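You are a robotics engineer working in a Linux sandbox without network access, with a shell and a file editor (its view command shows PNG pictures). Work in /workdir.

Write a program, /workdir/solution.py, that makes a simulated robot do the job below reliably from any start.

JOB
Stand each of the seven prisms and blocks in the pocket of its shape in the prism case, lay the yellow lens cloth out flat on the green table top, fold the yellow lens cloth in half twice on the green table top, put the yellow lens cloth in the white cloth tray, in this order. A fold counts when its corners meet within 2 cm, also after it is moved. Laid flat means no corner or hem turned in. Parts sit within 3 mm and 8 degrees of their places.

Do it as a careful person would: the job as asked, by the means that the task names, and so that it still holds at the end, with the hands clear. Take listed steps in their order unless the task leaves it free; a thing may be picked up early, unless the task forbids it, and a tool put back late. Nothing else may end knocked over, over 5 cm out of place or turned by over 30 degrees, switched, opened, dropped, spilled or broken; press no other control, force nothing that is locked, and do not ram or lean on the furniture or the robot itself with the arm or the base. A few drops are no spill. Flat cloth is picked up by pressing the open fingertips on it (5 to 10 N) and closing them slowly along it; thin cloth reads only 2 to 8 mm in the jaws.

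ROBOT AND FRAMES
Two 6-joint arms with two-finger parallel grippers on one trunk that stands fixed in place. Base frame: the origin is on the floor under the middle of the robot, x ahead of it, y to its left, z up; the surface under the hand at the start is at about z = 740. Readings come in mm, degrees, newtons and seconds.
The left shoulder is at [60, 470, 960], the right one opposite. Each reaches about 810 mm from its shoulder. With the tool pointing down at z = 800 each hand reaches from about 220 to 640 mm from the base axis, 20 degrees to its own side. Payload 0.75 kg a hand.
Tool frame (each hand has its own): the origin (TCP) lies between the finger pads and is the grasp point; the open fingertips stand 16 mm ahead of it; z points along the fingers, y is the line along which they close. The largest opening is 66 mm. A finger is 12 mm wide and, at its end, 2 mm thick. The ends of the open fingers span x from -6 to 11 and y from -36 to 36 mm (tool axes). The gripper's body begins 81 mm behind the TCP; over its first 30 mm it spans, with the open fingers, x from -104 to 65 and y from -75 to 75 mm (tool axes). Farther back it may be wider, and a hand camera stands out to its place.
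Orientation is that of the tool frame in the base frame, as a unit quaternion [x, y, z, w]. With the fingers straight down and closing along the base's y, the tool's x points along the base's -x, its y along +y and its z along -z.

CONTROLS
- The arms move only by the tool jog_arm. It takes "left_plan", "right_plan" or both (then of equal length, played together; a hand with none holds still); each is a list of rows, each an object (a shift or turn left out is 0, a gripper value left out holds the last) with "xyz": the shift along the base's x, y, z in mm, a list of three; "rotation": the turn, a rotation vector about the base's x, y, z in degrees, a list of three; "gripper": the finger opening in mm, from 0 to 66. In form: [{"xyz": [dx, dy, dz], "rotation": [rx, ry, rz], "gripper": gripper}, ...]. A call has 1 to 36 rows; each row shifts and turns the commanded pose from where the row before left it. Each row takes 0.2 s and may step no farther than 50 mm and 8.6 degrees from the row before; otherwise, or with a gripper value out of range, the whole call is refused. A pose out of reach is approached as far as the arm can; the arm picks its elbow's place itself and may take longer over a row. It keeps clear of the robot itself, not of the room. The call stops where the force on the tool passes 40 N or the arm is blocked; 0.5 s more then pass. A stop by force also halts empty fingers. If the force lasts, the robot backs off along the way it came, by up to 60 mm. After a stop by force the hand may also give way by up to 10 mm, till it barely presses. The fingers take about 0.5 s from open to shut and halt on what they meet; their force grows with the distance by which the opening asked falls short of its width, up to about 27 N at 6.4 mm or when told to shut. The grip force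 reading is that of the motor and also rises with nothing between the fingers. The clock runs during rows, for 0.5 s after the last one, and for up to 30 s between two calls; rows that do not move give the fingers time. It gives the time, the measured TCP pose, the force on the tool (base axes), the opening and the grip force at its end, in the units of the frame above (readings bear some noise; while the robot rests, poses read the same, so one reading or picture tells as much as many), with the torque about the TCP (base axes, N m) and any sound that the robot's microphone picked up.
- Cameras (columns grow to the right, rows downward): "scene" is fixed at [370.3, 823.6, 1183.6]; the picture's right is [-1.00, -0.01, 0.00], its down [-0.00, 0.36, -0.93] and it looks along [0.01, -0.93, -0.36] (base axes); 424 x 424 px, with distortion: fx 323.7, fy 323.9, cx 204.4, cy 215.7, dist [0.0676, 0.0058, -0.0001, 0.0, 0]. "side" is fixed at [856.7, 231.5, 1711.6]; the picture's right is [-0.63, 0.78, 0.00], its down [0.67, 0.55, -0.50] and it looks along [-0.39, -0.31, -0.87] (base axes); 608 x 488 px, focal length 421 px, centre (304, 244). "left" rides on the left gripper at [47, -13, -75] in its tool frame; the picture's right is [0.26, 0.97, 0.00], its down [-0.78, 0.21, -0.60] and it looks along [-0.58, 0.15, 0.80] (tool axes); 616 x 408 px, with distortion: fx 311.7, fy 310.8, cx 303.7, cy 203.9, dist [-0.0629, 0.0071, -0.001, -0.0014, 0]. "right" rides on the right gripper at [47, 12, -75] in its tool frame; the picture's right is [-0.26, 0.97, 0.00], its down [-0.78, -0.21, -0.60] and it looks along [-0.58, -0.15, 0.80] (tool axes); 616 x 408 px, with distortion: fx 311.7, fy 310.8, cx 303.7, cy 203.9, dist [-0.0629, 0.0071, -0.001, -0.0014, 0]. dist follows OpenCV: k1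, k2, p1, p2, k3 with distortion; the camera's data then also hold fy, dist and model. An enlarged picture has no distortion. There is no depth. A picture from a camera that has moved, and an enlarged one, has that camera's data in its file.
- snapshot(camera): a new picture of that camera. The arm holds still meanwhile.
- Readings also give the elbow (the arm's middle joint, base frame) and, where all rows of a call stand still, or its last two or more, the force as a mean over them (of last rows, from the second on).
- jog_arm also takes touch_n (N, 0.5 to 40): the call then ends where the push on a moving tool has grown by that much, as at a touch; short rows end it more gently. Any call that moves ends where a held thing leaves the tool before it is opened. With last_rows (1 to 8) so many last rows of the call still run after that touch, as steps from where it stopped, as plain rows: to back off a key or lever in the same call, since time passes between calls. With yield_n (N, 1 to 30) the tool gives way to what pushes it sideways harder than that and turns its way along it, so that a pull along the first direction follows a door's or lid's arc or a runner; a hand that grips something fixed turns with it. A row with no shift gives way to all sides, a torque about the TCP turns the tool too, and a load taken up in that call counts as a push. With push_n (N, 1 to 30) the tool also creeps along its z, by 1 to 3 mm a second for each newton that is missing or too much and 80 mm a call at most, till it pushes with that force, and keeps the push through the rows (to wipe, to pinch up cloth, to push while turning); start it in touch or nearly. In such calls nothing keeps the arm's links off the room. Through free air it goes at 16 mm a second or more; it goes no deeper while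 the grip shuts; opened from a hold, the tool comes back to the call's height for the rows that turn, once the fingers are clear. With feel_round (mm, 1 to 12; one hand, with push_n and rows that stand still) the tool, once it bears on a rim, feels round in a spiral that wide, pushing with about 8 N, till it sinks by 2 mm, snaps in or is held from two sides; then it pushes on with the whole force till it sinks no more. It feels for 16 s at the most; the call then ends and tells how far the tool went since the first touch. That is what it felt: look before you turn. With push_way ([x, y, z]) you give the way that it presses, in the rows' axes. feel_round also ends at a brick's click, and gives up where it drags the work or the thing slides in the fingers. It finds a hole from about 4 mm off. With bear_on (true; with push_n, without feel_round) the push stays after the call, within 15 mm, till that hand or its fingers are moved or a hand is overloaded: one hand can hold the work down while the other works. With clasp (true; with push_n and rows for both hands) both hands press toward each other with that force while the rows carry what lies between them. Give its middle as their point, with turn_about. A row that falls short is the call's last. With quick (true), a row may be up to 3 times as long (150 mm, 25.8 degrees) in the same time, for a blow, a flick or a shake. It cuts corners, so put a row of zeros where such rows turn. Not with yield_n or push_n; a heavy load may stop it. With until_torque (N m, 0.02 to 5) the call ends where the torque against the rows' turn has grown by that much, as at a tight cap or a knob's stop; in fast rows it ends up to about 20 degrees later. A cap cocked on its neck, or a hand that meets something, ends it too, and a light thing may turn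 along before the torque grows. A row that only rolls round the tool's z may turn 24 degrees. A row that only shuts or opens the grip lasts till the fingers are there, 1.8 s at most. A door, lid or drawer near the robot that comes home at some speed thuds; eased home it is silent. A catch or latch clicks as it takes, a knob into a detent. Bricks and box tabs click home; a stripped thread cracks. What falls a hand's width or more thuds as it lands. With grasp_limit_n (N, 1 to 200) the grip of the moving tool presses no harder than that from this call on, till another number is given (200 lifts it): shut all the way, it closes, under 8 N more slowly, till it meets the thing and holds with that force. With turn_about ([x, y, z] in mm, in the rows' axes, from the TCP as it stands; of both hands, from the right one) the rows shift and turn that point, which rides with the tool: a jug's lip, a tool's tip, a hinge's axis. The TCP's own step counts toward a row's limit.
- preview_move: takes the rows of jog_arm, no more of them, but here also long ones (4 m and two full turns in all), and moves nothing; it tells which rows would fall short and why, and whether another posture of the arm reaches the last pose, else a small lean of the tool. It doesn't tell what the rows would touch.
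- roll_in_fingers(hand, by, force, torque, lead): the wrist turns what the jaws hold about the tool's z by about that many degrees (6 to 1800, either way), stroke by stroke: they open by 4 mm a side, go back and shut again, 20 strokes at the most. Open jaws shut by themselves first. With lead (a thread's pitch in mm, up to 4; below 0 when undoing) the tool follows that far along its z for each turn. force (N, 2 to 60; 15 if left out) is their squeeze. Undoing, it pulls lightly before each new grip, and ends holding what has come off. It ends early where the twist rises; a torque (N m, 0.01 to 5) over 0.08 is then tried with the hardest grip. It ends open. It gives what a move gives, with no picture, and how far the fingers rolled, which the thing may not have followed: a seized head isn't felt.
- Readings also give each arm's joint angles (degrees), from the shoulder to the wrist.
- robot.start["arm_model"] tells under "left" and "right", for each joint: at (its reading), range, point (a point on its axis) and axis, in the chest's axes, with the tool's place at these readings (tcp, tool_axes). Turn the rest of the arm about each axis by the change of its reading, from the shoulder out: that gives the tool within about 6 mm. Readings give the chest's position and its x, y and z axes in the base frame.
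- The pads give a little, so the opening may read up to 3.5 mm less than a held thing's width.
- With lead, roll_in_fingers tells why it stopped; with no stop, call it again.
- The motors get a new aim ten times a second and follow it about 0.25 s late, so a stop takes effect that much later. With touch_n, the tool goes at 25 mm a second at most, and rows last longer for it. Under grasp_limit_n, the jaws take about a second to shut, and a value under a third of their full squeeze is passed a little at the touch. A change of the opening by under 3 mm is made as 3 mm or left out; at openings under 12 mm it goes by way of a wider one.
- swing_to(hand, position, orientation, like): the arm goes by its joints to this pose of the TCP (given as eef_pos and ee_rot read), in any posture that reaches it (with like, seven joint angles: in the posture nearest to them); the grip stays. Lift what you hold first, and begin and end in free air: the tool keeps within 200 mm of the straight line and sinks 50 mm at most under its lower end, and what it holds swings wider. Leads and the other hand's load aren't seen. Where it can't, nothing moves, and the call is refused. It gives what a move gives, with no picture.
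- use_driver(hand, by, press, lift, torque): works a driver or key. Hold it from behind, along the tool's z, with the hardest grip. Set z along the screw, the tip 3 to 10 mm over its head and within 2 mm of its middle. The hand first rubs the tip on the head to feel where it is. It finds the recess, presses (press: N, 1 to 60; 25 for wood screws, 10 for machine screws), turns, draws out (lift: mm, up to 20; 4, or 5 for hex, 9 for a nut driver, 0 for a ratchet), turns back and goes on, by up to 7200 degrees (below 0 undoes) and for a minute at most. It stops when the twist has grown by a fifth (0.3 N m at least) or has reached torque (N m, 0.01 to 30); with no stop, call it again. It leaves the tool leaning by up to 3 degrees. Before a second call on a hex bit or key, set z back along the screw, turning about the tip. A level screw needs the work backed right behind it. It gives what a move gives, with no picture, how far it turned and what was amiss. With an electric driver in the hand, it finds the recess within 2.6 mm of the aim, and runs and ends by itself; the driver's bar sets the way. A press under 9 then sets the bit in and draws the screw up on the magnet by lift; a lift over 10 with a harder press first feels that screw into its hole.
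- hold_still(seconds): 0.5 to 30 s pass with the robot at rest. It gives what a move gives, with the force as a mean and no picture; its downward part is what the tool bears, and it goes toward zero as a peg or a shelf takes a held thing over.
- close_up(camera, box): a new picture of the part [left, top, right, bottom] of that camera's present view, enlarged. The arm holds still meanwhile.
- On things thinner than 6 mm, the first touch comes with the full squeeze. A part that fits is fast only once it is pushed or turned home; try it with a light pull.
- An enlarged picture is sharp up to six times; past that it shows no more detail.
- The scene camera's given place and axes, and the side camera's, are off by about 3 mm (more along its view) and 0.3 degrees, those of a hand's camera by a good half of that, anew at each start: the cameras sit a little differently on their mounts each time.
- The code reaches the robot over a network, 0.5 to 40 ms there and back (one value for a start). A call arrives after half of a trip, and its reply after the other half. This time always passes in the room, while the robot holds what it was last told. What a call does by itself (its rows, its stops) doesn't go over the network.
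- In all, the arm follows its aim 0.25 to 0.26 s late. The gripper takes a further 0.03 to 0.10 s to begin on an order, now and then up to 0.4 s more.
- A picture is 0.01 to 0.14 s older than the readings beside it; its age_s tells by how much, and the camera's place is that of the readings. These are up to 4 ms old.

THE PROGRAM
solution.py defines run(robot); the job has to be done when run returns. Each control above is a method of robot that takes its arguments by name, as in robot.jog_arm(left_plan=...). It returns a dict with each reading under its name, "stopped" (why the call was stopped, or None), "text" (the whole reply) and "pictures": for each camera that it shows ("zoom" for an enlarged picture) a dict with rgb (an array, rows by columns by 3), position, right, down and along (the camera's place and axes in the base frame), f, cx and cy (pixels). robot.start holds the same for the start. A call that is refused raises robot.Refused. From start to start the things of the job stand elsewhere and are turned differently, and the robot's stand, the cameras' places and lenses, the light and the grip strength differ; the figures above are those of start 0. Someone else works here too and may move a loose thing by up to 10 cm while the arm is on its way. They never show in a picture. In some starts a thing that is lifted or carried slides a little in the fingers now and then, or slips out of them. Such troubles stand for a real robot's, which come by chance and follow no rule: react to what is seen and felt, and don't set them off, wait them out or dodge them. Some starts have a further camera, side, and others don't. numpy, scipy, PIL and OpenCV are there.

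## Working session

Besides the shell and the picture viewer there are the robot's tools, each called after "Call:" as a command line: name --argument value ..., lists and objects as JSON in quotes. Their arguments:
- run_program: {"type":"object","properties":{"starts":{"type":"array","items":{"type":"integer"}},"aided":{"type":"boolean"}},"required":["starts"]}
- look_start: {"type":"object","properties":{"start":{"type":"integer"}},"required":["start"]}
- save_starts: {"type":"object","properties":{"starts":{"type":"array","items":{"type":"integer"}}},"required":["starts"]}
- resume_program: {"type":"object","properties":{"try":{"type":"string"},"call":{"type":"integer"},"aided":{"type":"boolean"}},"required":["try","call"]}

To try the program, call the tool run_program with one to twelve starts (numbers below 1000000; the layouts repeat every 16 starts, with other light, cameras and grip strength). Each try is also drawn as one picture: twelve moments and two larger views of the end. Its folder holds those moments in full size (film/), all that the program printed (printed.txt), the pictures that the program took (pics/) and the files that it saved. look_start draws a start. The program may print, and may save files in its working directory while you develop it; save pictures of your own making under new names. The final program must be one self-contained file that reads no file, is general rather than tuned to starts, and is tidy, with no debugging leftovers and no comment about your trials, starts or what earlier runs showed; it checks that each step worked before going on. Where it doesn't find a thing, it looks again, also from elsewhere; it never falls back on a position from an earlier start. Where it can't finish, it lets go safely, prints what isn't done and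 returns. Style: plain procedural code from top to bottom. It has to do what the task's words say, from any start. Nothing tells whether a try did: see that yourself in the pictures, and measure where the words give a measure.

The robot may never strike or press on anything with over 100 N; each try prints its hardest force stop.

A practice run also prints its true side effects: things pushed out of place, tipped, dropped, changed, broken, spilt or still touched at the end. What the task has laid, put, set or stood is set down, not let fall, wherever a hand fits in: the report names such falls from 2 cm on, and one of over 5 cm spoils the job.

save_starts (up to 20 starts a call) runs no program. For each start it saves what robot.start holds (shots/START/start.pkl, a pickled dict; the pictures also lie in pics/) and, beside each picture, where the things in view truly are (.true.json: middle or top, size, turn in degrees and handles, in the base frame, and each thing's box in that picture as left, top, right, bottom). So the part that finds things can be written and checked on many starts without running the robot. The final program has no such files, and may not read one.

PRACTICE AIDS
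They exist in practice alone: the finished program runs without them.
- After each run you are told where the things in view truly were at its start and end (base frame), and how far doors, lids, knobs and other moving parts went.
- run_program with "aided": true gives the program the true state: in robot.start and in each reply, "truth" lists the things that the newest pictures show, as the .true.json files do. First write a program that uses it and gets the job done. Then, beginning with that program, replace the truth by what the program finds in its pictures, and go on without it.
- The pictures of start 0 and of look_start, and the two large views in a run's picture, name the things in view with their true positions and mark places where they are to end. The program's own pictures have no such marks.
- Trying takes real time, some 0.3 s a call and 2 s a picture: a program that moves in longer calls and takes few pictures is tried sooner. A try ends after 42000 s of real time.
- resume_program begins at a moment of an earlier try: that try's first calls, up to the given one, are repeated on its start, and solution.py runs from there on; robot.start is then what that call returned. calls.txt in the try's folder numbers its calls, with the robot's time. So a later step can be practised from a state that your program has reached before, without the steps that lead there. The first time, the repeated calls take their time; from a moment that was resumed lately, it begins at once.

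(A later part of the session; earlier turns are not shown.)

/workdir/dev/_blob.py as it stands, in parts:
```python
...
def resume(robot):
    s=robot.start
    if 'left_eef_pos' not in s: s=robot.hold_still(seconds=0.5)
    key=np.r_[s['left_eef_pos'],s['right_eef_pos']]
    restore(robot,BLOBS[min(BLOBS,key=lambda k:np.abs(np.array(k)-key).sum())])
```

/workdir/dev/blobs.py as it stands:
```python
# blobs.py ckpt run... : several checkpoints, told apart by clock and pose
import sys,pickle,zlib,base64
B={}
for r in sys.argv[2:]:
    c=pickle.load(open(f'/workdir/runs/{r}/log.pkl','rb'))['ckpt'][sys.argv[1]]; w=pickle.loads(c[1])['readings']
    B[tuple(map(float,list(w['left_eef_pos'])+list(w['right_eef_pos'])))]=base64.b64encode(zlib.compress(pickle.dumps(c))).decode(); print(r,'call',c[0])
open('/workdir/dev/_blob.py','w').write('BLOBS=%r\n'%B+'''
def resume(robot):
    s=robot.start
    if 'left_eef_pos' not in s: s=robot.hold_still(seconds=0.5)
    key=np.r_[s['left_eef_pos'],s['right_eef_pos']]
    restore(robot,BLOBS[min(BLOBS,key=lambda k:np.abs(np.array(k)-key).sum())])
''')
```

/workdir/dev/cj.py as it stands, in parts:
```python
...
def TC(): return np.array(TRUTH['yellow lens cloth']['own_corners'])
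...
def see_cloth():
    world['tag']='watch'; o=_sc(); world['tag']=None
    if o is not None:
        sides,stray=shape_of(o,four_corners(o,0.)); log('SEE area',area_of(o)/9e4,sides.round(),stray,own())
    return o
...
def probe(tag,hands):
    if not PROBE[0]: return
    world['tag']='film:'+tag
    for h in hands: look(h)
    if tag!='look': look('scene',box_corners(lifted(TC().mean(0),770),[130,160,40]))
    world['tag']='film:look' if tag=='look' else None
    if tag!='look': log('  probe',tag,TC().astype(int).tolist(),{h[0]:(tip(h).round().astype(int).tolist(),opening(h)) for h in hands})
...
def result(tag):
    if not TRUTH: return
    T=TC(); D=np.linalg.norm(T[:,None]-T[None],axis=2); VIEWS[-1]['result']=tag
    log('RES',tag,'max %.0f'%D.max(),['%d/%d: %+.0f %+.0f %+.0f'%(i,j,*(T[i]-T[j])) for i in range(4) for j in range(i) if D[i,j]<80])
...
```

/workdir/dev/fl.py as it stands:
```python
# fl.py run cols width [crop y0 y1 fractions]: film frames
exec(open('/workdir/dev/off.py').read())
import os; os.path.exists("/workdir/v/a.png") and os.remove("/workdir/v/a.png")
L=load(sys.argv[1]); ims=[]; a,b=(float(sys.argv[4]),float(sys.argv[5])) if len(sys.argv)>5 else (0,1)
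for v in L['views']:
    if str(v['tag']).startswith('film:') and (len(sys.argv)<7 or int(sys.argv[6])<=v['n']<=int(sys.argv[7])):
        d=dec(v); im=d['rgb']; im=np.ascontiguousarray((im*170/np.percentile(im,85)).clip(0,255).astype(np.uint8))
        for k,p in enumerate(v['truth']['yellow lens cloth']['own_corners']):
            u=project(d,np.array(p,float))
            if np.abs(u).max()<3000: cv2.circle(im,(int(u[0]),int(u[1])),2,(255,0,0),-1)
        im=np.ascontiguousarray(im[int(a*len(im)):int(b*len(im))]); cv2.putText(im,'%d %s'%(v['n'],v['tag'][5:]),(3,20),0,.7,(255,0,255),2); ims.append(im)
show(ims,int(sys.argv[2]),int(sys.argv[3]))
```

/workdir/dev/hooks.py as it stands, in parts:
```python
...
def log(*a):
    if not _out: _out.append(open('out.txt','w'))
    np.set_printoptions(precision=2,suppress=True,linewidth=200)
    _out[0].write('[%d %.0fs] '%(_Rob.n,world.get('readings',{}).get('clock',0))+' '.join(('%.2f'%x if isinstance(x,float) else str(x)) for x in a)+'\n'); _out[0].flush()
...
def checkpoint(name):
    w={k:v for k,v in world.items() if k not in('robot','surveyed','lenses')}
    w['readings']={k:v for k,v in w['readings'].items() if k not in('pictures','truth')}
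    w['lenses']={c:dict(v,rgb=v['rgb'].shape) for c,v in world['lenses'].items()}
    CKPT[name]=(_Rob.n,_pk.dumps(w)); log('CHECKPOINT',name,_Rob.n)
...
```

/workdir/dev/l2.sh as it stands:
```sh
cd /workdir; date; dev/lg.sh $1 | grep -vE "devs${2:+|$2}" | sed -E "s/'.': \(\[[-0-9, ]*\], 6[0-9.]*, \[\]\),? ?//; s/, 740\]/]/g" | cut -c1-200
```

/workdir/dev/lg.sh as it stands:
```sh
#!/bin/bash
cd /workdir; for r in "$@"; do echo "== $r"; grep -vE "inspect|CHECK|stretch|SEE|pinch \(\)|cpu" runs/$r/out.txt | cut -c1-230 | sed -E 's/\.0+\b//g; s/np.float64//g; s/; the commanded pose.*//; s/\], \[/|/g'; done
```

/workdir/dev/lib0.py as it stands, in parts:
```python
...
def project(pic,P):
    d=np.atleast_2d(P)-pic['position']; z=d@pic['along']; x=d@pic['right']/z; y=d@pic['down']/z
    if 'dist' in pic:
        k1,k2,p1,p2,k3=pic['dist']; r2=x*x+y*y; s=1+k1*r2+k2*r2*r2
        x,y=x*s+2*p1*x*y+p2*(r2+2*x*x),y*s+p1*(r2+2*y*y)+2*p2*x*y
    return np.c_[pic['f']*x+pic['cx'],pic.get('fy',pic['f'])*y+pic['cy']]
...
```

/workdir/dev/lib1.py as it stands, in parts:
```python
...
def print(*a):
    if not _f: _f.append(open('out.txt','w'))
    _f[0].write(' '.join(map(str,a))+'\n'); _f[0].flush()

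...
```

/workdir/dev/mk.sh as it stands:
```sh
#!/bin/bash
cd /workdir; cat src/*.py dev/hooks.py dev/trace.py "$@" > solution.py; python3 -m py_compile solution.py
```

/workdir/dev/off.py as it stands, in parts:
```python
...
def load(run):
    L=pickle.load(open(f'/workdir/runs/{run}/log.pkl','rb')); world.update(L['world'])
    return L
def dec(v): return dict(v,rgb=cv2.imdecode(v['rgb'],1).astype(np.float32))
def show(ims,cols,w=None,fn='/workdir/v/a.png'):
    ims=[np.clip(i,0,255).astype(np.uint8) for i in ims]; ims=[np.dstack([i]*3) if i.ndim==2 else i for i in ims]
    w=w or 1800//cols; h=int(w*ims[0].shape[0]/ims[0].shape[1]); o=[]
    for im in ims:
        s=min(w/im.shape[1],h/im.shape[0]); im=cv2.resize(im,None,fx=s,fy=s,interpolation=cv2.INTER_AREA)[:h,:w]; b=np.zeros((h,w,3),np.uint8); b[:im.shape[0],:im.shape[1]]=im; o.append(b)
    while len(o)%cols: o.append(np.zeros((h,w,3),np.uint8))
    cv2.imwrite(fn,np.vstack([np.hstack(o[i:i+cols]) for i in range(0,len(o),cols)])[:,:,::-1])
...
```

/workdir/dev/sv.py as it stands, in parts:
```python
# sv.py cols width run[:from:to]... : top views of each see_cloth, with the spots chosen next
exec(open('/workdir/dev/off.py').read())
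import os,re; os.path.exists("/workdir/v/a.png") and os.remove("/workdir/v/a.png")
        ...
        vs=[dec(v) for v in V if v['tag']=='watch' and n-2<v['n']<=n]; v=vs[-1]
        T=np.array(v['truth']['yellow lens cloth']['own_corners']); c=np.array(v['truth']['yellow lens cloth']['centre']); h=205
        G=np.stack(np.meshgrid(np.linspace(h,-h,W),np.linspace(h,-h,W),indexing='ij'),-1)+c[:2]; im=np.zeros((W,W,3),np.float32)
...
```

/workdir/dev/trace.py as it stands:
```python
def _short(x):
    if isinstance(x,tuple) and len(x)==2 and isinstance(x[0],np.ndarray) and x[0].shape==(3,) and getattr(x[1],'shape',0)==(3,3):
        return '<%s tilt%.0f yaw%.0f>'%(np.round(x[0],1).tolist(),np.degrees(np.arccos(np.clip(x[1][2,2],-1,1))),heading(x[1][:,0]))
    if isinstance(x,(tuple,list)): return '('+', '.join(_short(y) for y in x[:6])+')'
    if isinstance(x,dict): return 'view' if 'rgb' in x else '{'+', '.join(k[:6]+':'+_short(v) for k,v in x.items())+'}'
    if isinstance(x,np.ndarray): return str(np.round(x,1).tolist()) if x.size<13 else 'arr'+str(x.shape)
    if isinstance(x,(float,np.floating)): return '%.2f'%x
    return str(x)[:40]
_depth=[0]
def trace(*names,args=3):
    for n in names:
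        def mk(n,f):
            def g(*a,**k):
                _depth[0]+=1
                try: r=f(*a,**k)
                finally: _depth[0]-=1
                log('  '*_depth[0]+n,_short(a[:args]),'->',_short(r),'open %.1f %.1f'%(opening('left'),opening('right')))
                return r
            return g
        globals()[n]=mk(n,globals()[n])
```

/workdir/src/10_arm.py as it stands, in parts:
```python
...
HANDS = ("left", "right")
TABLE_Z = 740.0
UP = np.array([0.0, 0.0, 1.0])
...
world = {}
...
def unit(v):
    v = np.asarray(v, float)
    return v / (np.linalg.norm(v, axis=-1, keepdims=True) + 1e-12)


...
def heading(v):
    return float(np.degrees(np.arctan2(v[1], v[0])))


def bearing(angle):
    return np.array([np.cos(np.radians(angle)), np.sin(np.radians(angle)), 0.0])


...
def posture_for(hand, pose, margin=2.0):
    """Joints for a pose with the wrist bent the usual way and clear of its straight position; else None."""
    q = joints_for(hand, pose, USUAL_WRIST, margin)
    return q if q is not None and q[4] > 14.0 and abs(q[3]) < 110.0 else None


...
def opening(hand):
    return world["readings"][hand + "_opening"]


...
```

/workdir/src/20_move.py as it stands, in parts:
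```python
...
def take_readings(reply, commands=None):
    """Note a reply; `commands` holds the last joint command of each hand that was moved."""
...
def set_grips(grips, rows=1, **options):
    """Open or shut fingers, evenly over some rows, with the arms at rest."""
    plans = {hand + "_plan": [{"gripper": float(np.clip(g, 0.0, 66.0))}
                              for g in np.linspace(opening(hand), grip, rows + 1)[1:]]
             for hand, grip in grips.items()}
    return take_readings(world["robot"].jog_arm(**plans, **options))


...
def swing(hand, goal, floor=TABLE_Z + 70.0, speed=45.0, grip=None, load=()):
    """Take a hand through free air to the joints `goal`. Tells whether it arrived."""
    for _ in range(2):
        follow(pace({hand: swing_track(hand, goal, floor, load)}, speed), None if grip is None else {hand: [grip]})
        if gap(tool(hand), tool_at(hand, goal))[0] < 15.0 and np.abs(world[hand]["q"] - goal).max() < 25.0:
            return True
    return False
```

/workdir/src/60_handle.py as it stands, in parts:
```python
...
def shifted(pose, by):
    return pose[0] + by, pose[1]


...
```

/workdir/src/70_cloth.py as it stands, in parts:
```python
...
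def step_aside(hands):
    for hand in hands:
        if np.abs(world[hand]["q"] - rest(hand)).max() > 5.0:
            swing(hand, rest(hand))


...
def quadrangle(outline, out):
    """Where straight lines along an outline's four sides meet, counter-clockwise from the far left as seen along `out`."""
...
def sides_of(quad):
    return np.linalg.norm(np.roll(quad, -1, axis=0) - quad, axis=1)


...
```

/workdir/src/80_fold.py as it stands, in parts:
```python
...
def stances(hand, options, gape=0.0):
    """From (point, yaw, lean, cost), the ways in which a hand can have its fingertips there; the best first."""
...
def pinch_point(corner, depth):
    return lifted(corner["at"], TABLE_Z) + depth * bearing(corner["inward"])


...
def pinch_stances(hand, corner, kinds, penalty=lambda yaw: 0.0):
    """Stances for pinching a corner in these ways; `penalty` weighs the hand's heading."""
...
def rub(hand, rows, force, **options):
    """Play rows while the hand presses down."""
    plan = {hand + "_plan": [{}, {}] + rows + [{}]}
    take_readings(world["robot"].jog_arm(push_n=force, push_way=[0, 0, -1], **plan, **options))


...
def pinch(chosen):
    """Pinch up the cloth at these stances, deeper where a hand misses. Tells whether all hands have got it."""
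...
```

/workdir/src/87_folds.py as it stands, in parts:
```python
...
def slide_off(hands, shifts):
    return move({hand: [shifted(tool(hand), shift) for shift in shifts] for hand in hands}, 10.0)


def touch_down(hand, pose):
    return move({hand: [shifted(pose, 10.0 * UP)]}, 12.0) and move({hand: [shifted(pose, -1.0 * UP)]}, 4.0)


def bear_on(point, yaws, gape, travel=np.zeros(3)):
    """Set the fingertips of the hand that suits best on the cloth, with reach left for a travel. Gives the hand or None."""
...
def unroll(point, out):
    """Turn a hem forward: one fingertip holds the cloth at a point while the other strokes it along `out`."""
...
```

View /workdir/v/a.png

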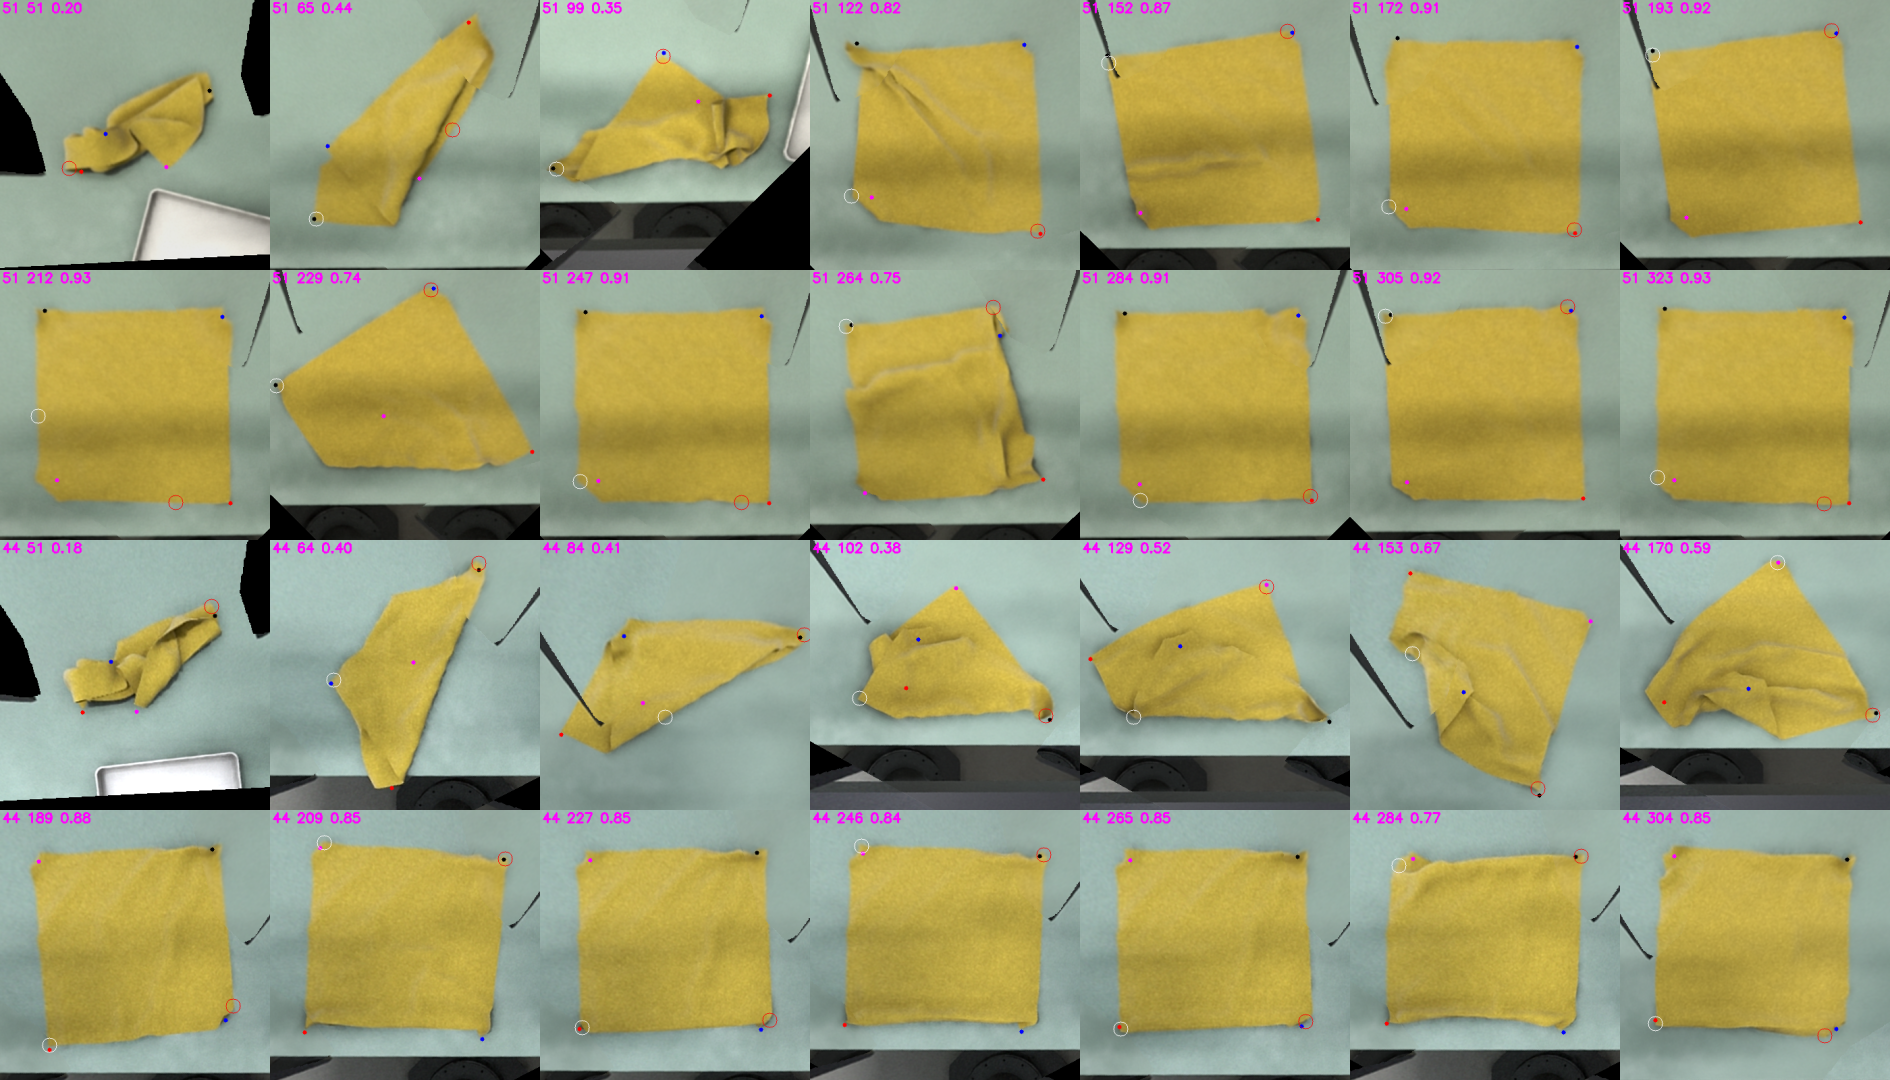

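```bash
cd /workdir && python3 dev/sv.py 7 270 077_start45:100:330 077_start46:130:260 077_start52:90:100 077_start52:250:400 077_start56:130:260;  grep -E "PINCH|SEE|lay_down" runs/077_start44/out.txt | cut -c1-190 | sed -E 's/\.0+\b//g; s/\], \[/|/g' | tail -30
```

```text
[178 356s] PINCH r nip 9 off 0 lean 0 ang 77 r 390 k2 d5 z3 open 1.90 touch [28. -1.] pin [31. -2.]
[184 372s] lay_down () -> 239.82 open 1.7 1.9
[189 378s] SEE area 0.88 [287. 276. 257. 272.] 16.46 ([[266, 123, 741|311, -145, 759|570, -124, 744|552, 139, 741]], 0.94, 759)
[197 390s] PINCH l nip 9 off 45 lean 0 ang 93 r 404 k0 d6 z0 open 2.20 touch [23. 12.] pin [24.  7.]
[197 390s] PINCH r nip 9 off 45 lean 0 ang 143 r 414 k1 d23 z18 open 1.50 touch [23. 11.] pin [25.  7.]
[204 408s] lay_down () -> 264.15 open 2 1.5
[209 415s] SEE area 0.85 [277. 274. 266. 277.] 13.32 ([[267, 140, 751|257, -129, 751|530, -162, 747|547, 117, 741]], 0.91, 755)
[217 427s] PINCH l nip 9 off 0 lean 15 ang 119 r 609 k3 d8 z0 open 2 touch [23.  4.] pin [15. 10.]
[217 427s] PINCH r nip 9 off 0 lean 15 ang 79 r 562 k2 d2 z6 open 1.70 touch [24. -5.] pin [ 19. -13.]
[222 442s] lay_down () -> 235.27 open 1.9 1.7
[227 448s] SEE area 0.85 [267. 285. 256. 269.] 16.24 ([[294, 143, 741|293, -133, 755|562, -127, 747|551, 127, 741]], 0.91, 757)
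[235 460s] PINCH l nip 9 off 45 lean 0 ang 106 r 404 k0 d4 z0 open 1.50 touch [23. 12.] pin [27. 10.]
[235 460s] PINCH r nip 9 off -30 lean 0 ang 102 r 411 k1 d21 z14 open 1.90 touch [25. -8.] pin [27. -6.]
[241 477s] lay_down () -> 263.28 open 1.5 1.9
[246 484s] SEE area 0.84 [267. 284. 256. 277.] 14.80 ([[269, 142, 741|258, -126, 743|525, -154, 749|529, 115, 741]], 0.9, 754)
[254 496s] PINCH l nip 9 off 0 lean 15 ang 125 r 596 k3 d9 z0 open 1.90 touch [26.  5.] pin [15. 10.]
[254 496s] PINCH r nip 9 off 0 lean 15 ang 75 r 562 k2 d0 z8 open 1.90 touch [25. -2.] pin [17. -9.]
[260 512s] lay_down () -> 238.68 open 1.7 1.9
[265 518s] SEE area 0.85 [272. 280. 254. 272.] 14.03 ([[303, 146, 741|304, -131, 759|562, -125, 745|557, 130, 741]], 0.9, 759)
[273 530s] PINCH l nip 9 off 30 lean 0 ang 100 r 405 k0 d3 z0 open 2.40 touch [24.  8.] pin [29.  3.]
[273 530s] PINCH r nip 9 off -30 lean 0 ang 120 r 416 k1 d16 z18 open 1.50 touch [24. -8.] pin [27. -4.]
[279 547s] lay_down () -> 257.94 open 2.2 1.5
[284 554s] SEE area 0.77 [248. 267. 260. 269.] 15.57 ([[271, 143, 741|257, -125, 754|524, -144, 744|521, 103, 741]], 0.83, 767)
[292 566s] PINCH l nip 9 off 0 lean 15 ang 117 r 564 k3 d27 z0 open 1.90 touch [25. -0.] pin [21.  4.]
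[292 566s] PINCH r nip 9 off 0 lean 15 ang 83 r 566 k2 d5 z3 open 8.70 touch [25. -7.] pin [ 20. -13.]
[299 583s] lay_down () -> 246.51 open 1.9 2.2
[304 590s] SEE area 0.85 [255. 281. 251. 287.] 18.21 ([[323, 158, 741|309, -116, 759|567, -133, 751|572, 130, 744]], 0.91, 759)
[312 601s] PINCH l nip 9 off 30 lean 0 ang 96 r 405 k0 d5 z0 open 1.50 touch [23.  8.] pin [22.  6.]
[312 601s] PINCH r nip 9 off -45 lean 0 ang 142 r 439 k1 d19 z18 open 2.70 touch [ 21. -12.] pin [17. -7.]
[316 616s] lay_down () -> 231.95 open 1.5 2.2
```

View /workdir/v/a.png

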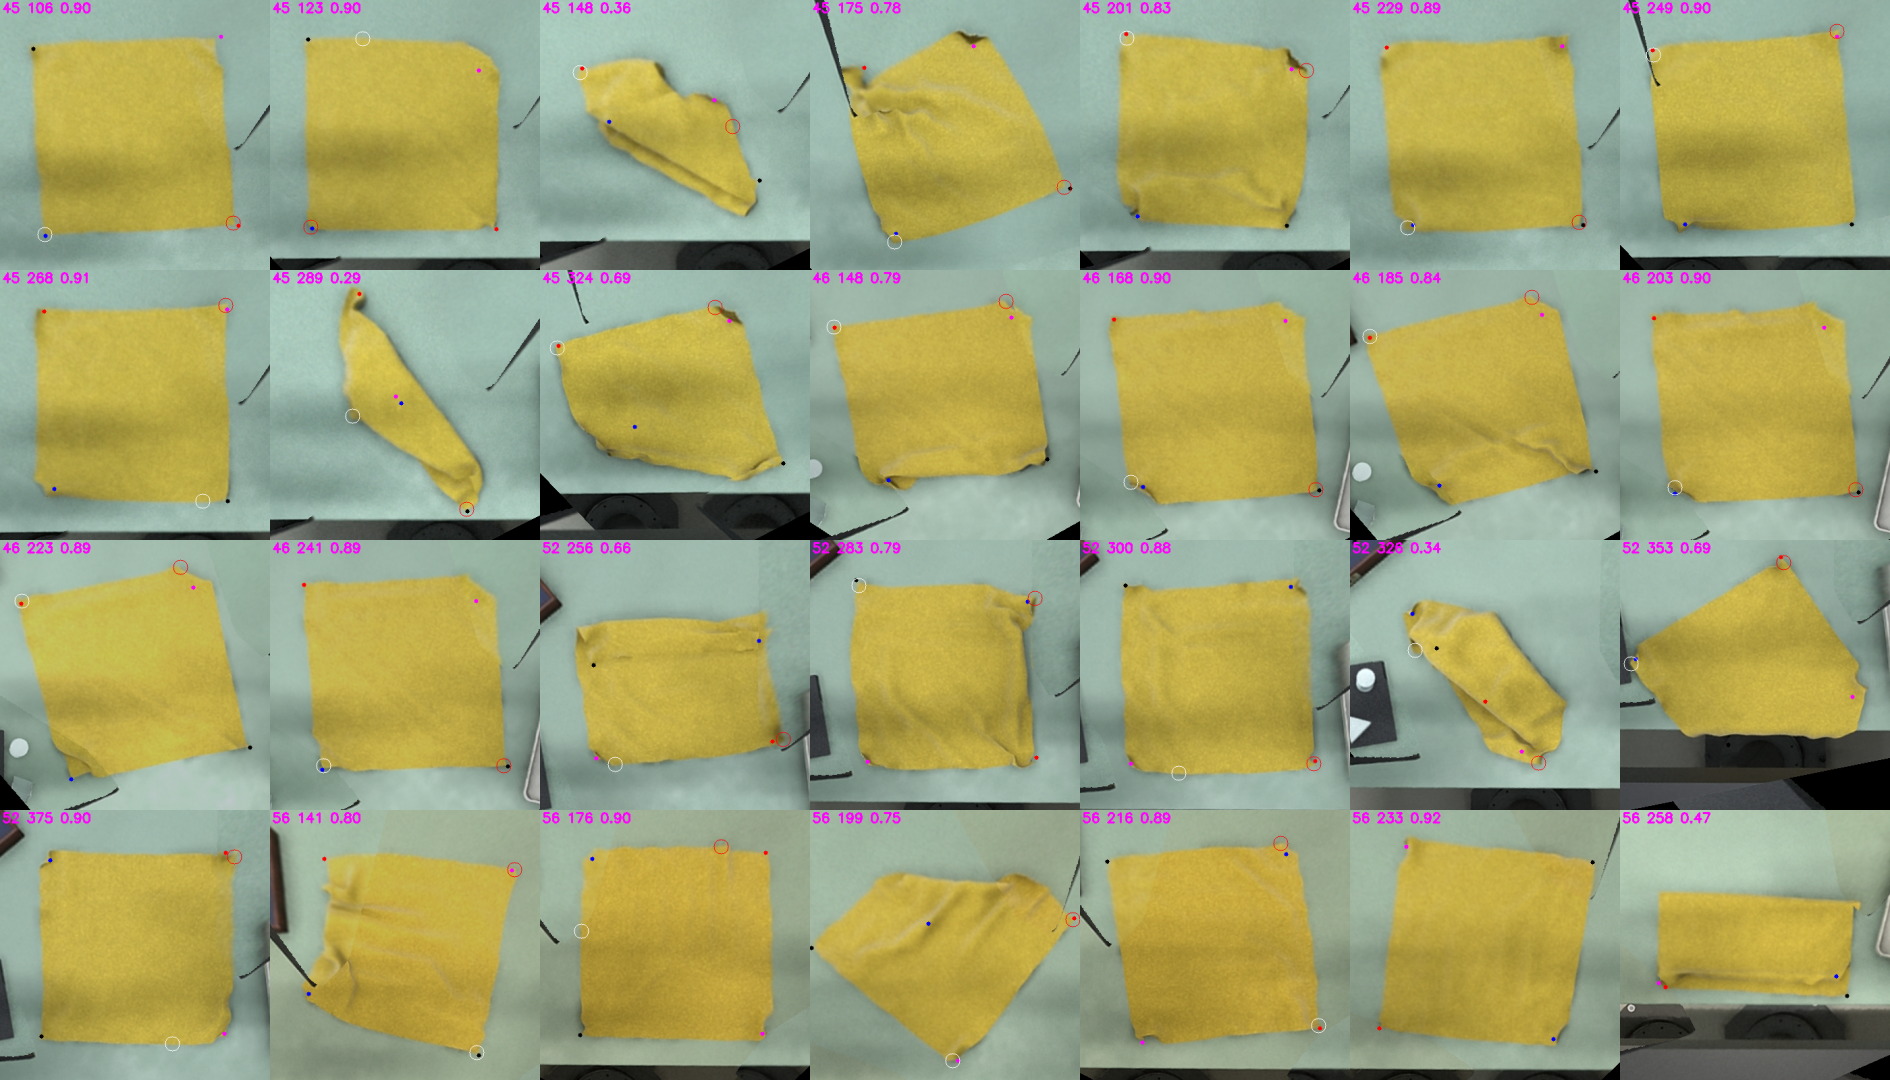

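```bash
cd /workdir && cat > dev/hv.py <<'EOF'
# hv.py cols width run:from:to ... : hover views cropped round the nearest true corner
exec(open('/workdir/dev/off.py').read())
ims=[]
for spec in sys.argv[3:]:
    run,a,b=spec.split(':'); L=load(run)
    for v in L['views']:
        if int(a)<=v['n']<=int(b) and v['tag']=='hover':
            d=dec(v); T=np.array(v['truth']['yellow lens cloth']['own_corners'],float); U=project(d,T); k=np.linalg.norm(U-[305,190],axis=1).argmin()
            im=d['rgb']; im=np.ascontiguousarray((im*190/np.percentile(im[...,0],90)).clip(0,255).astype(np.uint8)); u=np.clip(U[k],[100,80],[516,328]).astype(int)
            cv2.circle(im,tuple(U[k].clip(-999,999).astype(int).tolist()),1,(255,0,0),-1)
            im=cv2.resize(im[u[1]-80:u[1]+80,u[0]-100:u[0]+100],None,fx=2,fy=2,interpolation=cv2.INTER_CUBIC); cv2.putText(im,'%s %d k%d z%d'%(run[9:],v['n'],k,T[k,2]-741),(5,22),0,.8,(255,0,255),2); ims.append(im)
show(ims,int(sys.argv[1]),int(sys.argv[2])); print(len(ims))
EOF
python3 dev/hv.py 7 270 077_start46:100:240 077_start51:122:230; grep CHECKP runs/077_start46/out.txt | tr '\n' ' ';  grep CHECKP runs/077_start51/out.txt | tr '\n' ' '; grep -E "PINCH|SEE" runs/077_start46/out.txt | cut -c1-190 | sed -E 's/\.0+\b//g; s/\], \[/|/g' | head -24
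```

```text
26
[54 101s] CHECKPOINT cal 54 [56 104s] CHECKPOINT w0 56 [70 137s] CHECKPOINT w1 70 [76 144s] CHECKPOINT w2 76 [109 195s] CHECKPOINT w3 109 [128 230s] CHECKPOINT w4 128 [148 274s] CHECKPOINT w5 148 [168 316s] CHECKPOINT w6 168 [185 352s] CHECKPOINT w7 185 [203 386s] CHECKPOINT w8 203 [223 424s] CHECKPOINT w9 223 [241 465s] CHECKPOINT w10 241 [261 511s] CHECKPOINT w11 261 [289 563s] CHECKPOINT w12 289 [295 570s] CHECKPOINT w13 295 [49 87s] CHECKPOINT cal 49 [51 89s] CHECKPOINT w0 51 [65 121s] CHECKPOINT w1 65 [99 176s] CHECKPOINT w2 99 [122 215s] CHECKPOINT w3 122 [152 278s] CHECKPOINT w4 152 [172 314s] CHECKPOINT w5 172 [193 350s] CHECKPOINT w6 193 [212 385s] CHECKPOINT w7 212 [229 419s] CHECKPOINT w8 229 [247 453s] CHECKPOINT w9 247 [264 486s] CHECKPOINT w10 264 [284 521s] CHECKPOINT w11 284 [305 560s] CHECKPOINT w12 305 [323 594s] CHECKPOINT w13 323 [56 104s] SEE area 0.16 [ 41. 238.  55. 215.] 34.08 ([[531, -311, 741|566, -400, 744|564, -526, 741|509, -399, 760]], 0.19, 805)
[63 116s] PINCH r nip 9 off 0 lean 15 ang 82 r 512 k2 d9 z0 open 1.60 touch [25. -3.] pin [19. -4.]
[70 137s] SEE area 0.31 [272. 115. 303.  17.] 43.05 ([[344, -70, 741|376, -86, 741|526, -105, 742|524, -135, 741]], 0.34, 770)
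[76 144s] SEE area 0.31 [273. 116. 302.  15.] 43.27 ([[344, -70, 741|376, -86, 741|526, -105, 742|524, -135, 741]], 0.34, 770)
[83 155s] PINCH l nip 9 off 45 lean 15 ang 57 r 610 k0 d4 z0 open 1.60 touch [24.  9.] pin [24.  6.]
[83 155s] PINCH r nip 9 off 45 lean 15 ang 144 r 567 k3 d34 z0 open 1.80 touch [24.  8.] pin [21. -0.]
[109 195s] SEE area 0.40 [ 42. 339. 209. 249.] 31.65 ([[274, 46, 741|404, -144, 741|324, -233, 745|491, -143, 741]], 0.44, 773)
[116 207s] PINCH l nip 9 off 0 lean 0 ang 89 r 478 k0 d3 z0 open 1.60 touch [25.  0.] pin [25. -0.]
[116 207s] PINCH r nip 9 off 0 lean 15 ang 110 r 534 k3 d7 z0 open 2 touch [24. -4.] pin [19. -6.]
[128 230s] SEE area 0.87 [253. 275. 290. 262.] 26.36 ([[595, 40, 754|335, -6, 770|328, -272, 745|591, -221, 741]], 0.93, 770)
[136 243s] PINCH l nip 9 off 30 lean 15 ang 146 r 546 k1 d25 z29 open 1.80 touch [26.  6.] pin [32.  5.]
[136 243s] PINCH r nip 9 off 45 lean -15 ang 96 r 336 k2 d3 z4 open 1.80 touch [19. 14.] pin [21. 12.]
[148 274s] SEE area 0.79 [241. 269. 239. 277.] 18.40 ([[537, 69, 748|306, -13, 769|337, -254, 746|553, -200, 741]], 0.85, 769)
[157 292s] PINCH l nip 9 off 0 lean 15 ang 91 r 627 k0 d5 z7 open 1.80 touch [26.  6.] pin [23. 11.]
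[157 292s] PINCH r nip 9 off -15 lean 15 ang 134 r 587 k3 d25 z0 open 1.40 touch [24. -7.] pin [15. -9.]
[168 316s] SEE area 0.90 [251. 280. 264. 287.] 29.14 ([[582, 35, 750|327, -9, 772|322, -276, 748|580, -225, 741]], 0.95, 772)
[176 329s] PINCH l nip 9 off 30 lean 15 ang 138 r 538 k1 d19 z31 open 1.80 touch [24.  6.] pin [30.  1.]
[176 329s] PINCH r nip 9 off -45 lean -15 ang 99 r 330 k2 d5 z7 open 1.40 touch [ 19. -13.] pin [ 23. -13.]
[185 352s] SEE area 0.84 [281. 217. 244. 291.] 33.45 ([[526, 91, 750|302, -15, 771|323, -253, 757|561, -171, 741]], 0.9, 771)
[193 364s] PINCH l nip 9 off -30 lean 15 ang 100 r 603 k0 d4 z9 open 1.40 touch [24. -4.] pin [21.  4.]
[193 364s] PINCH r nip 9 off -30 lean 15 ang 139 r 615 k3 d31 z0 open 1.80 touch [ 20. -11.] pin [ 10. -14.]
[203 386s] SEE area 0.90 [263. 274. 255. 285.] 28.01 ([[585, 35, 753|318, 3, 770|320, -275, 749|570, -223, 741]], 0.94, 770)
[211 398s] PINCH l nip 9 off 15 lean 15 ang 140 r 541 k1 d10 z29 open 1.80 touch [27. -0.] pin [33. -2.]
[211 398s] PINCH r nip 9 off -45 lean -15 ang 102 r 329 k2 d4 z8 open 1.40 touch [ 21. -13.] pin [ 24. -12.]
```

View /workdir/v/a.png

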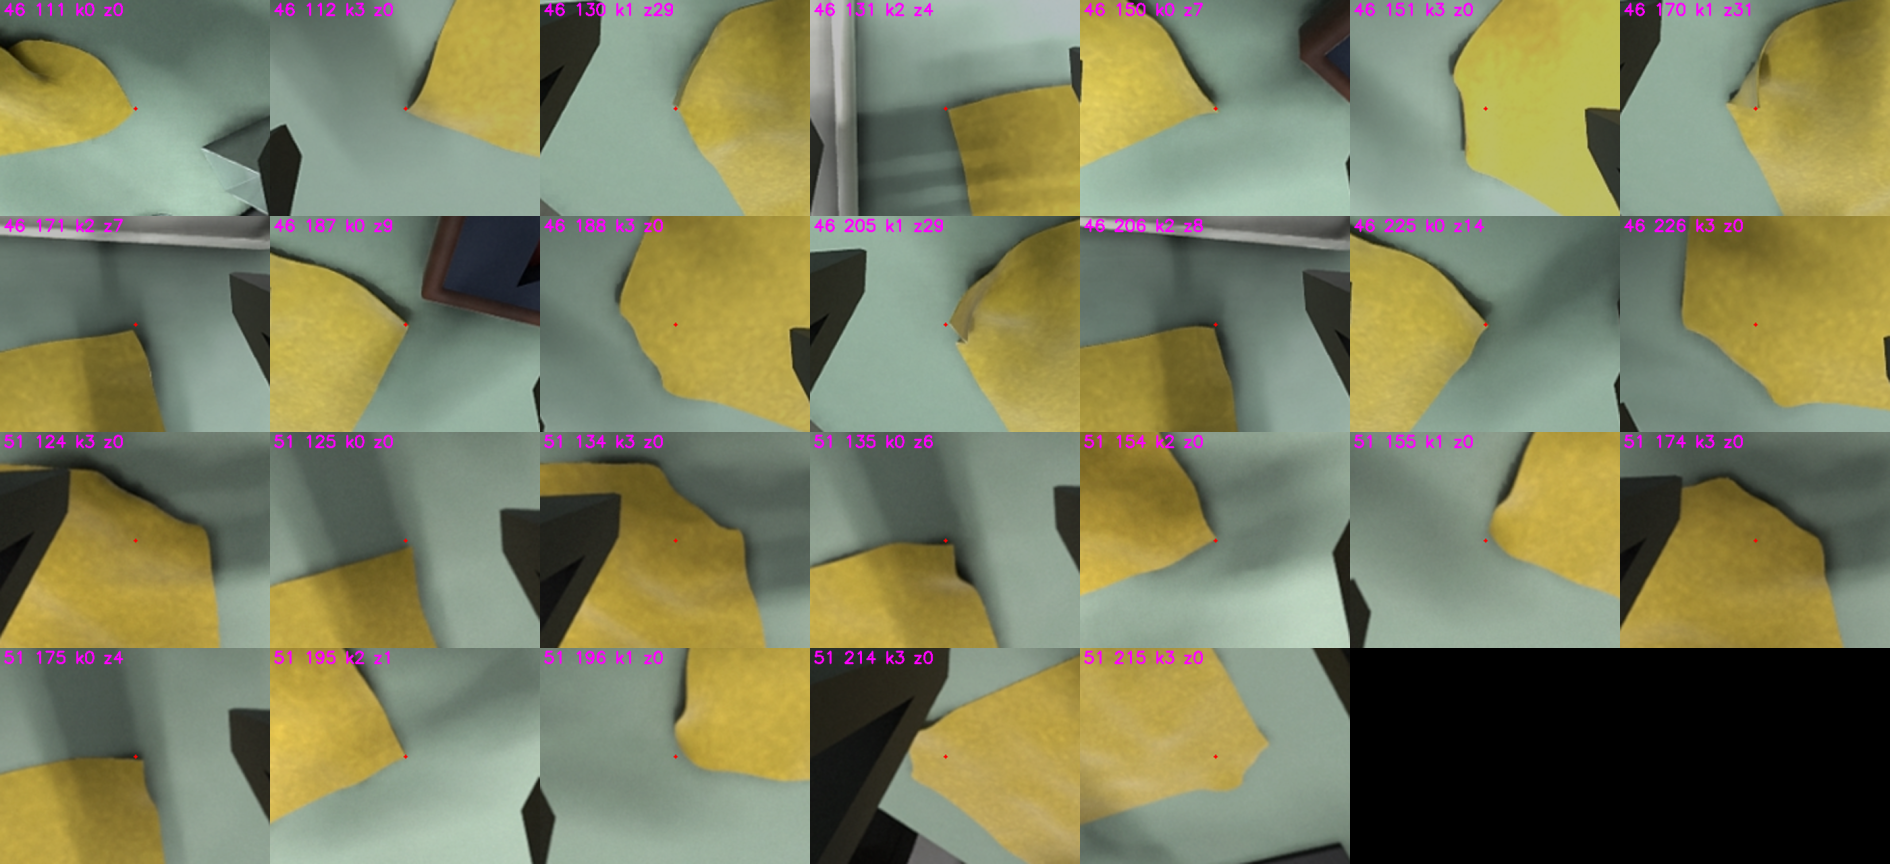

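```bash
cd /workdir && python3 dev/blobs.py w6 077_start46 && cp dev/_blob.py dev/_b77.py && cat > dev/e67.py <<'EOF'
def corner_of(quad,k):
    return {'at':quad[k],'inward':heading(unit(quad[k-1]-quad[k])+unit(quad[(k+1)%4]-quad[k])),'angle':90.}
def report(tag):
    outline=see_cloth(); quad=quadrangle(outline,0.); result(tag)
    cut=[((outline-quad[k])@bearing(corner_of(quad,k)['inward'])[:2]).min() for k in range(4)]
    log('REP',tag,np.round(cut),sides_of(quad).round(),TC().astype(int).tolist(),TRUTH['yellow lens cloth']['lies_open']); return outline,quad,cut
def hold(hand,point,force=8.):
    out=heading(point-world[hand]['shoulder'])
    way=stances(hand,[(point+1*UP,out+off,lean,.2*abs(off)) for off in (0,20,-20) for lean in (20,30,40,47)],46.)[0]
    swing(hand, posture_for(hand, shifted(way['pose'], 45.0 * UP)), TABLE_Z + 45.0, grip=46.); touch_down(hand,way['pose']); rub(hand,[{}],force,bear_on=True)
def main(robot):
    resume(robot); outline,quad,cut=report('flat')
    c=corner_of(quad,1); unroll(pinch_point(c,72.),-bearing(c['inward']))
    outline,quad,cut=report('flat')
    c=corner_of(quad,1)
    for depth in (35,22):
        hand=bear_on(pinch_point(c,depth),(c['inward'],c['inward']+180),depth*.8)
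        if hand: rub(hand,[{}],7.); probe('dab',[hand]); slide_off([hand],[40*UP]); probe('up',[hand])
    outline,quad,cut=report('flat')
    c=corner_of(quad,3); out=-bearing(c['inward']); c=dict(c,at=pinch_point(c,cut[3])[:2],angle=180.,square=True)
    way=pinch_stances('right',c,['nip'])[0]
    checkpoint('ear')
    step_aside(['left']); pinch({'right':way}); hold('left',pinch_point(c,230.))
    slide_off(['right'],[20*UP]); probe('nipped',['right'])
    take_readings(robot.jog_arm(right_plan=[{'gripper':0.},{},{},{}],grasp_limit_n=2.)); log('grip',opening('right'),world['readings']['right_gripper_force'])
    for k in range(4):
        slide_off(['right'],[20*out]); log('grip',opening('right'),world['readings']['right_gripper_force']); probe('pull',['right'])
    set_grips({'right':30.},2,grasp_limit_n=200.); slide_off(HANDS,[40*UP]); report('flat')
EOF
dev/mk.sh dev/_b77.py dev/cj.py dev/e67.py
```

```text
077_start46 call 168
```

Call:
resume_program --try "077_start46" --call 168 --aided true

```text
start 46: the program ran to its end; ended at 397 s after 70 calls; force stops 0; side effects: none; picture: runs/078_start46/film.png
truly, at the start (base frame, mm): prism case middle [533.0, 256.0, 749.0], turned -65.0 degrees; triangular prism middle [250.0, 103.0, 749.0], turned 161.0 degrees; half round block middle [281.0, 357.0, 761.0], turned -74.0 degrees; right angle prism middle [346.0, 351.0, 761.0], turned -27.0 degrees; oblong block middle [253.0, 245.0, 761.0], turned -10.0 degrees; round rod lens middle [319.0, 104.0, 755.0], turned -153.0 degrees; splitter cube middle [361.0, 260.0, 758.0], turned -177.0 degrees; trapezoid prism middle [332.0, 203.0, 761.0], turned 172.0 degrees; yellow lens cloth middle [538.0, -396.0, 760.0], its own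 corners [[531.0, -311.0, 741.0], [566.0, -400.0, 744.0], [564.0, -526.0, 741.0], [509.0, -399.0, 760.0]], 19% lying open; green table top top [585.0, 200.0, 740.0], turned -90.0 degrees; white cloth tray inside top [339.0, -387.0, 743.0], turned -101.0 degrees; black pad middle [285.0, 250.0, 743.0], turned -90.0 degrees; white cloth tray middle [339.0, -387.0, 752.0], turned -101.0 degrees
truly, at the end (base frame, mm): prism case middle [533.0, 256.0, 749.0], turned -65.0 degrees; triangular prism middle [250.0, 103.0, 749.0], turned 161.0 degrees; half round block middle [281.0, 357.0, 761.0], turned -74.0 degrees; right angle prism middle [346.0, 351.0, 761.0], turned -27.0 degrees; oblong block middle [253.0, 245.0, 761.0], turned -10.0 degrees; round rod lens middle [319.0, 104.0, 755.0], turned -153.0 degrees; splitter cube middle [361.0, 260.0, 758.0], turned -177.0 degrees; trapezoid prism middle [332.0, 203.0, 761.0], turned 172.0 degrees; yellow lens cloth middle [468.0, -125.0, 743.0], its own corners [[594.0, 15.0, 747.0], [310.0, -12.0, 756.0], [370.0, -293.0, 747.0], [612.0, -213.0, 741.0]], 86% lying open; green table top top [585.0, 200.0, 740.0], turned -90.0 degrees; white cloth tray inside top [344.0, -422.0, 743.0], turned -102.0 degrees; black pad middle [285.0, 250.0, 743.0], turned -90.0 degrees; white cloth tray middle [344.0, -422.0, 752.0], turned -102.0 degrees
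```

```bash
cd /workdir && dev/l2.sh 078_start46 RES; python3 dev/fl.py 078_start46 6 310
```

```text
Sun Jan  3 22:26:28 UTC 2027
== 078_start46
[171 318s] REP flat [ 2. 28.  8. 13.] [284. 289. 288. 287.] [[582, 35, 750|327, -9, 772|322, -276, 748|580, -225, 741]] 0.95
[177 327s]   probe pressed [[582, 34, 750|329, -7, 772|322, -276, 747|580, -225, 741]] {'r': ([357, -34, 742], 2.8)}
[180 330s]   probe opened [[582, 34, 750|299, 11, 746|321, -275, 748|580, -225, 741]] {'r': ([339, -20, 743], 64)}
[184 336s] REP flat [ 3.  6.  7. 12.] [282. 287. 287. 288.] [[582, 35, 750|300, 8, 759|322, -275, 748|580, -225, 741]] 0.96
[191 346s]   probe dab [[582, 35, 750|310, -4, 768|322, -275, 748|580, -225, 741]] {'l': ([332, -20, 744], 27.6)}
[194 348s]   probe up [[582, 35, 750|302, 5, 759|322, -275, 748|580, -225, 741]] {'l': ([331, -19, 778], 27.6)}
[200 353s]   probe dab [[582, 35, 750|301, 3, 741|322, -275, 748|580, -225, 741]] {'l': ([323, -10, 744], 17.6)}
[203 355s]   probe up [[582, 35, 750|300, 7, 754|322, -275, 748|580, -225, 741]] {'l': ([322, -8, 777], 17.6)}
[206 358s] REP flat [ 3.  3.  6. 12.] [280. 284. 288. 290.] [[582, 35, 750|300, 7, 754|322, -275, 748|580, -225, 741]] 0.96
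[213 371s] PINCH r nip 9 off 0 lean 15 ang 180 r 580 k3 d15 z0 open 1.80 touch [24. -5.] pin [ 17. -10.]
[220 381s]   probe nipped [[584, 35, 749|304, 0, 755|332, -282, 748|576, -216, 760]] {'r': ([577, -215, 756], 1.8)}
[221 383s] grip 2.40 3.80
[222 384s] grip 2.40 3.50
[224 384s]   probe pull [[584, 34, 749|304, 0, 755|332, -283, 748|589, -226, 759]] {'r': ([590, -225, 755], 2.4)}
[225 386s] grip 2.40 3.60
[227 386s]   probe pull [[593, 22, 749|307, -4, 757|345, -290, 748|604, -237, 759]] {'r': ([604, -236, 754], 2.4)}
[228 387s] grip 2.40 3.90
[230 387s]   probe pull [[600, 5, 749|314, -11, 758|364, -291, 749|617, -248, 757]] {'r': ([618, -246, 752], 2.4)}
[231 389s] grip 2.80 4.50
[233 389s]   probe pull [[602, -5, 749|317, -19, 757|386, -294, 749|629, -254, 755]] {'r': ([629, -252, 751], 2.8)}
[238 397s] REP flat [-3. 11.  8.  6.] [272. 289. 273. 252.] [[594, 15, 747|310, -12, 756|370, -293, 747|612, -213, 741]] 0.86
```

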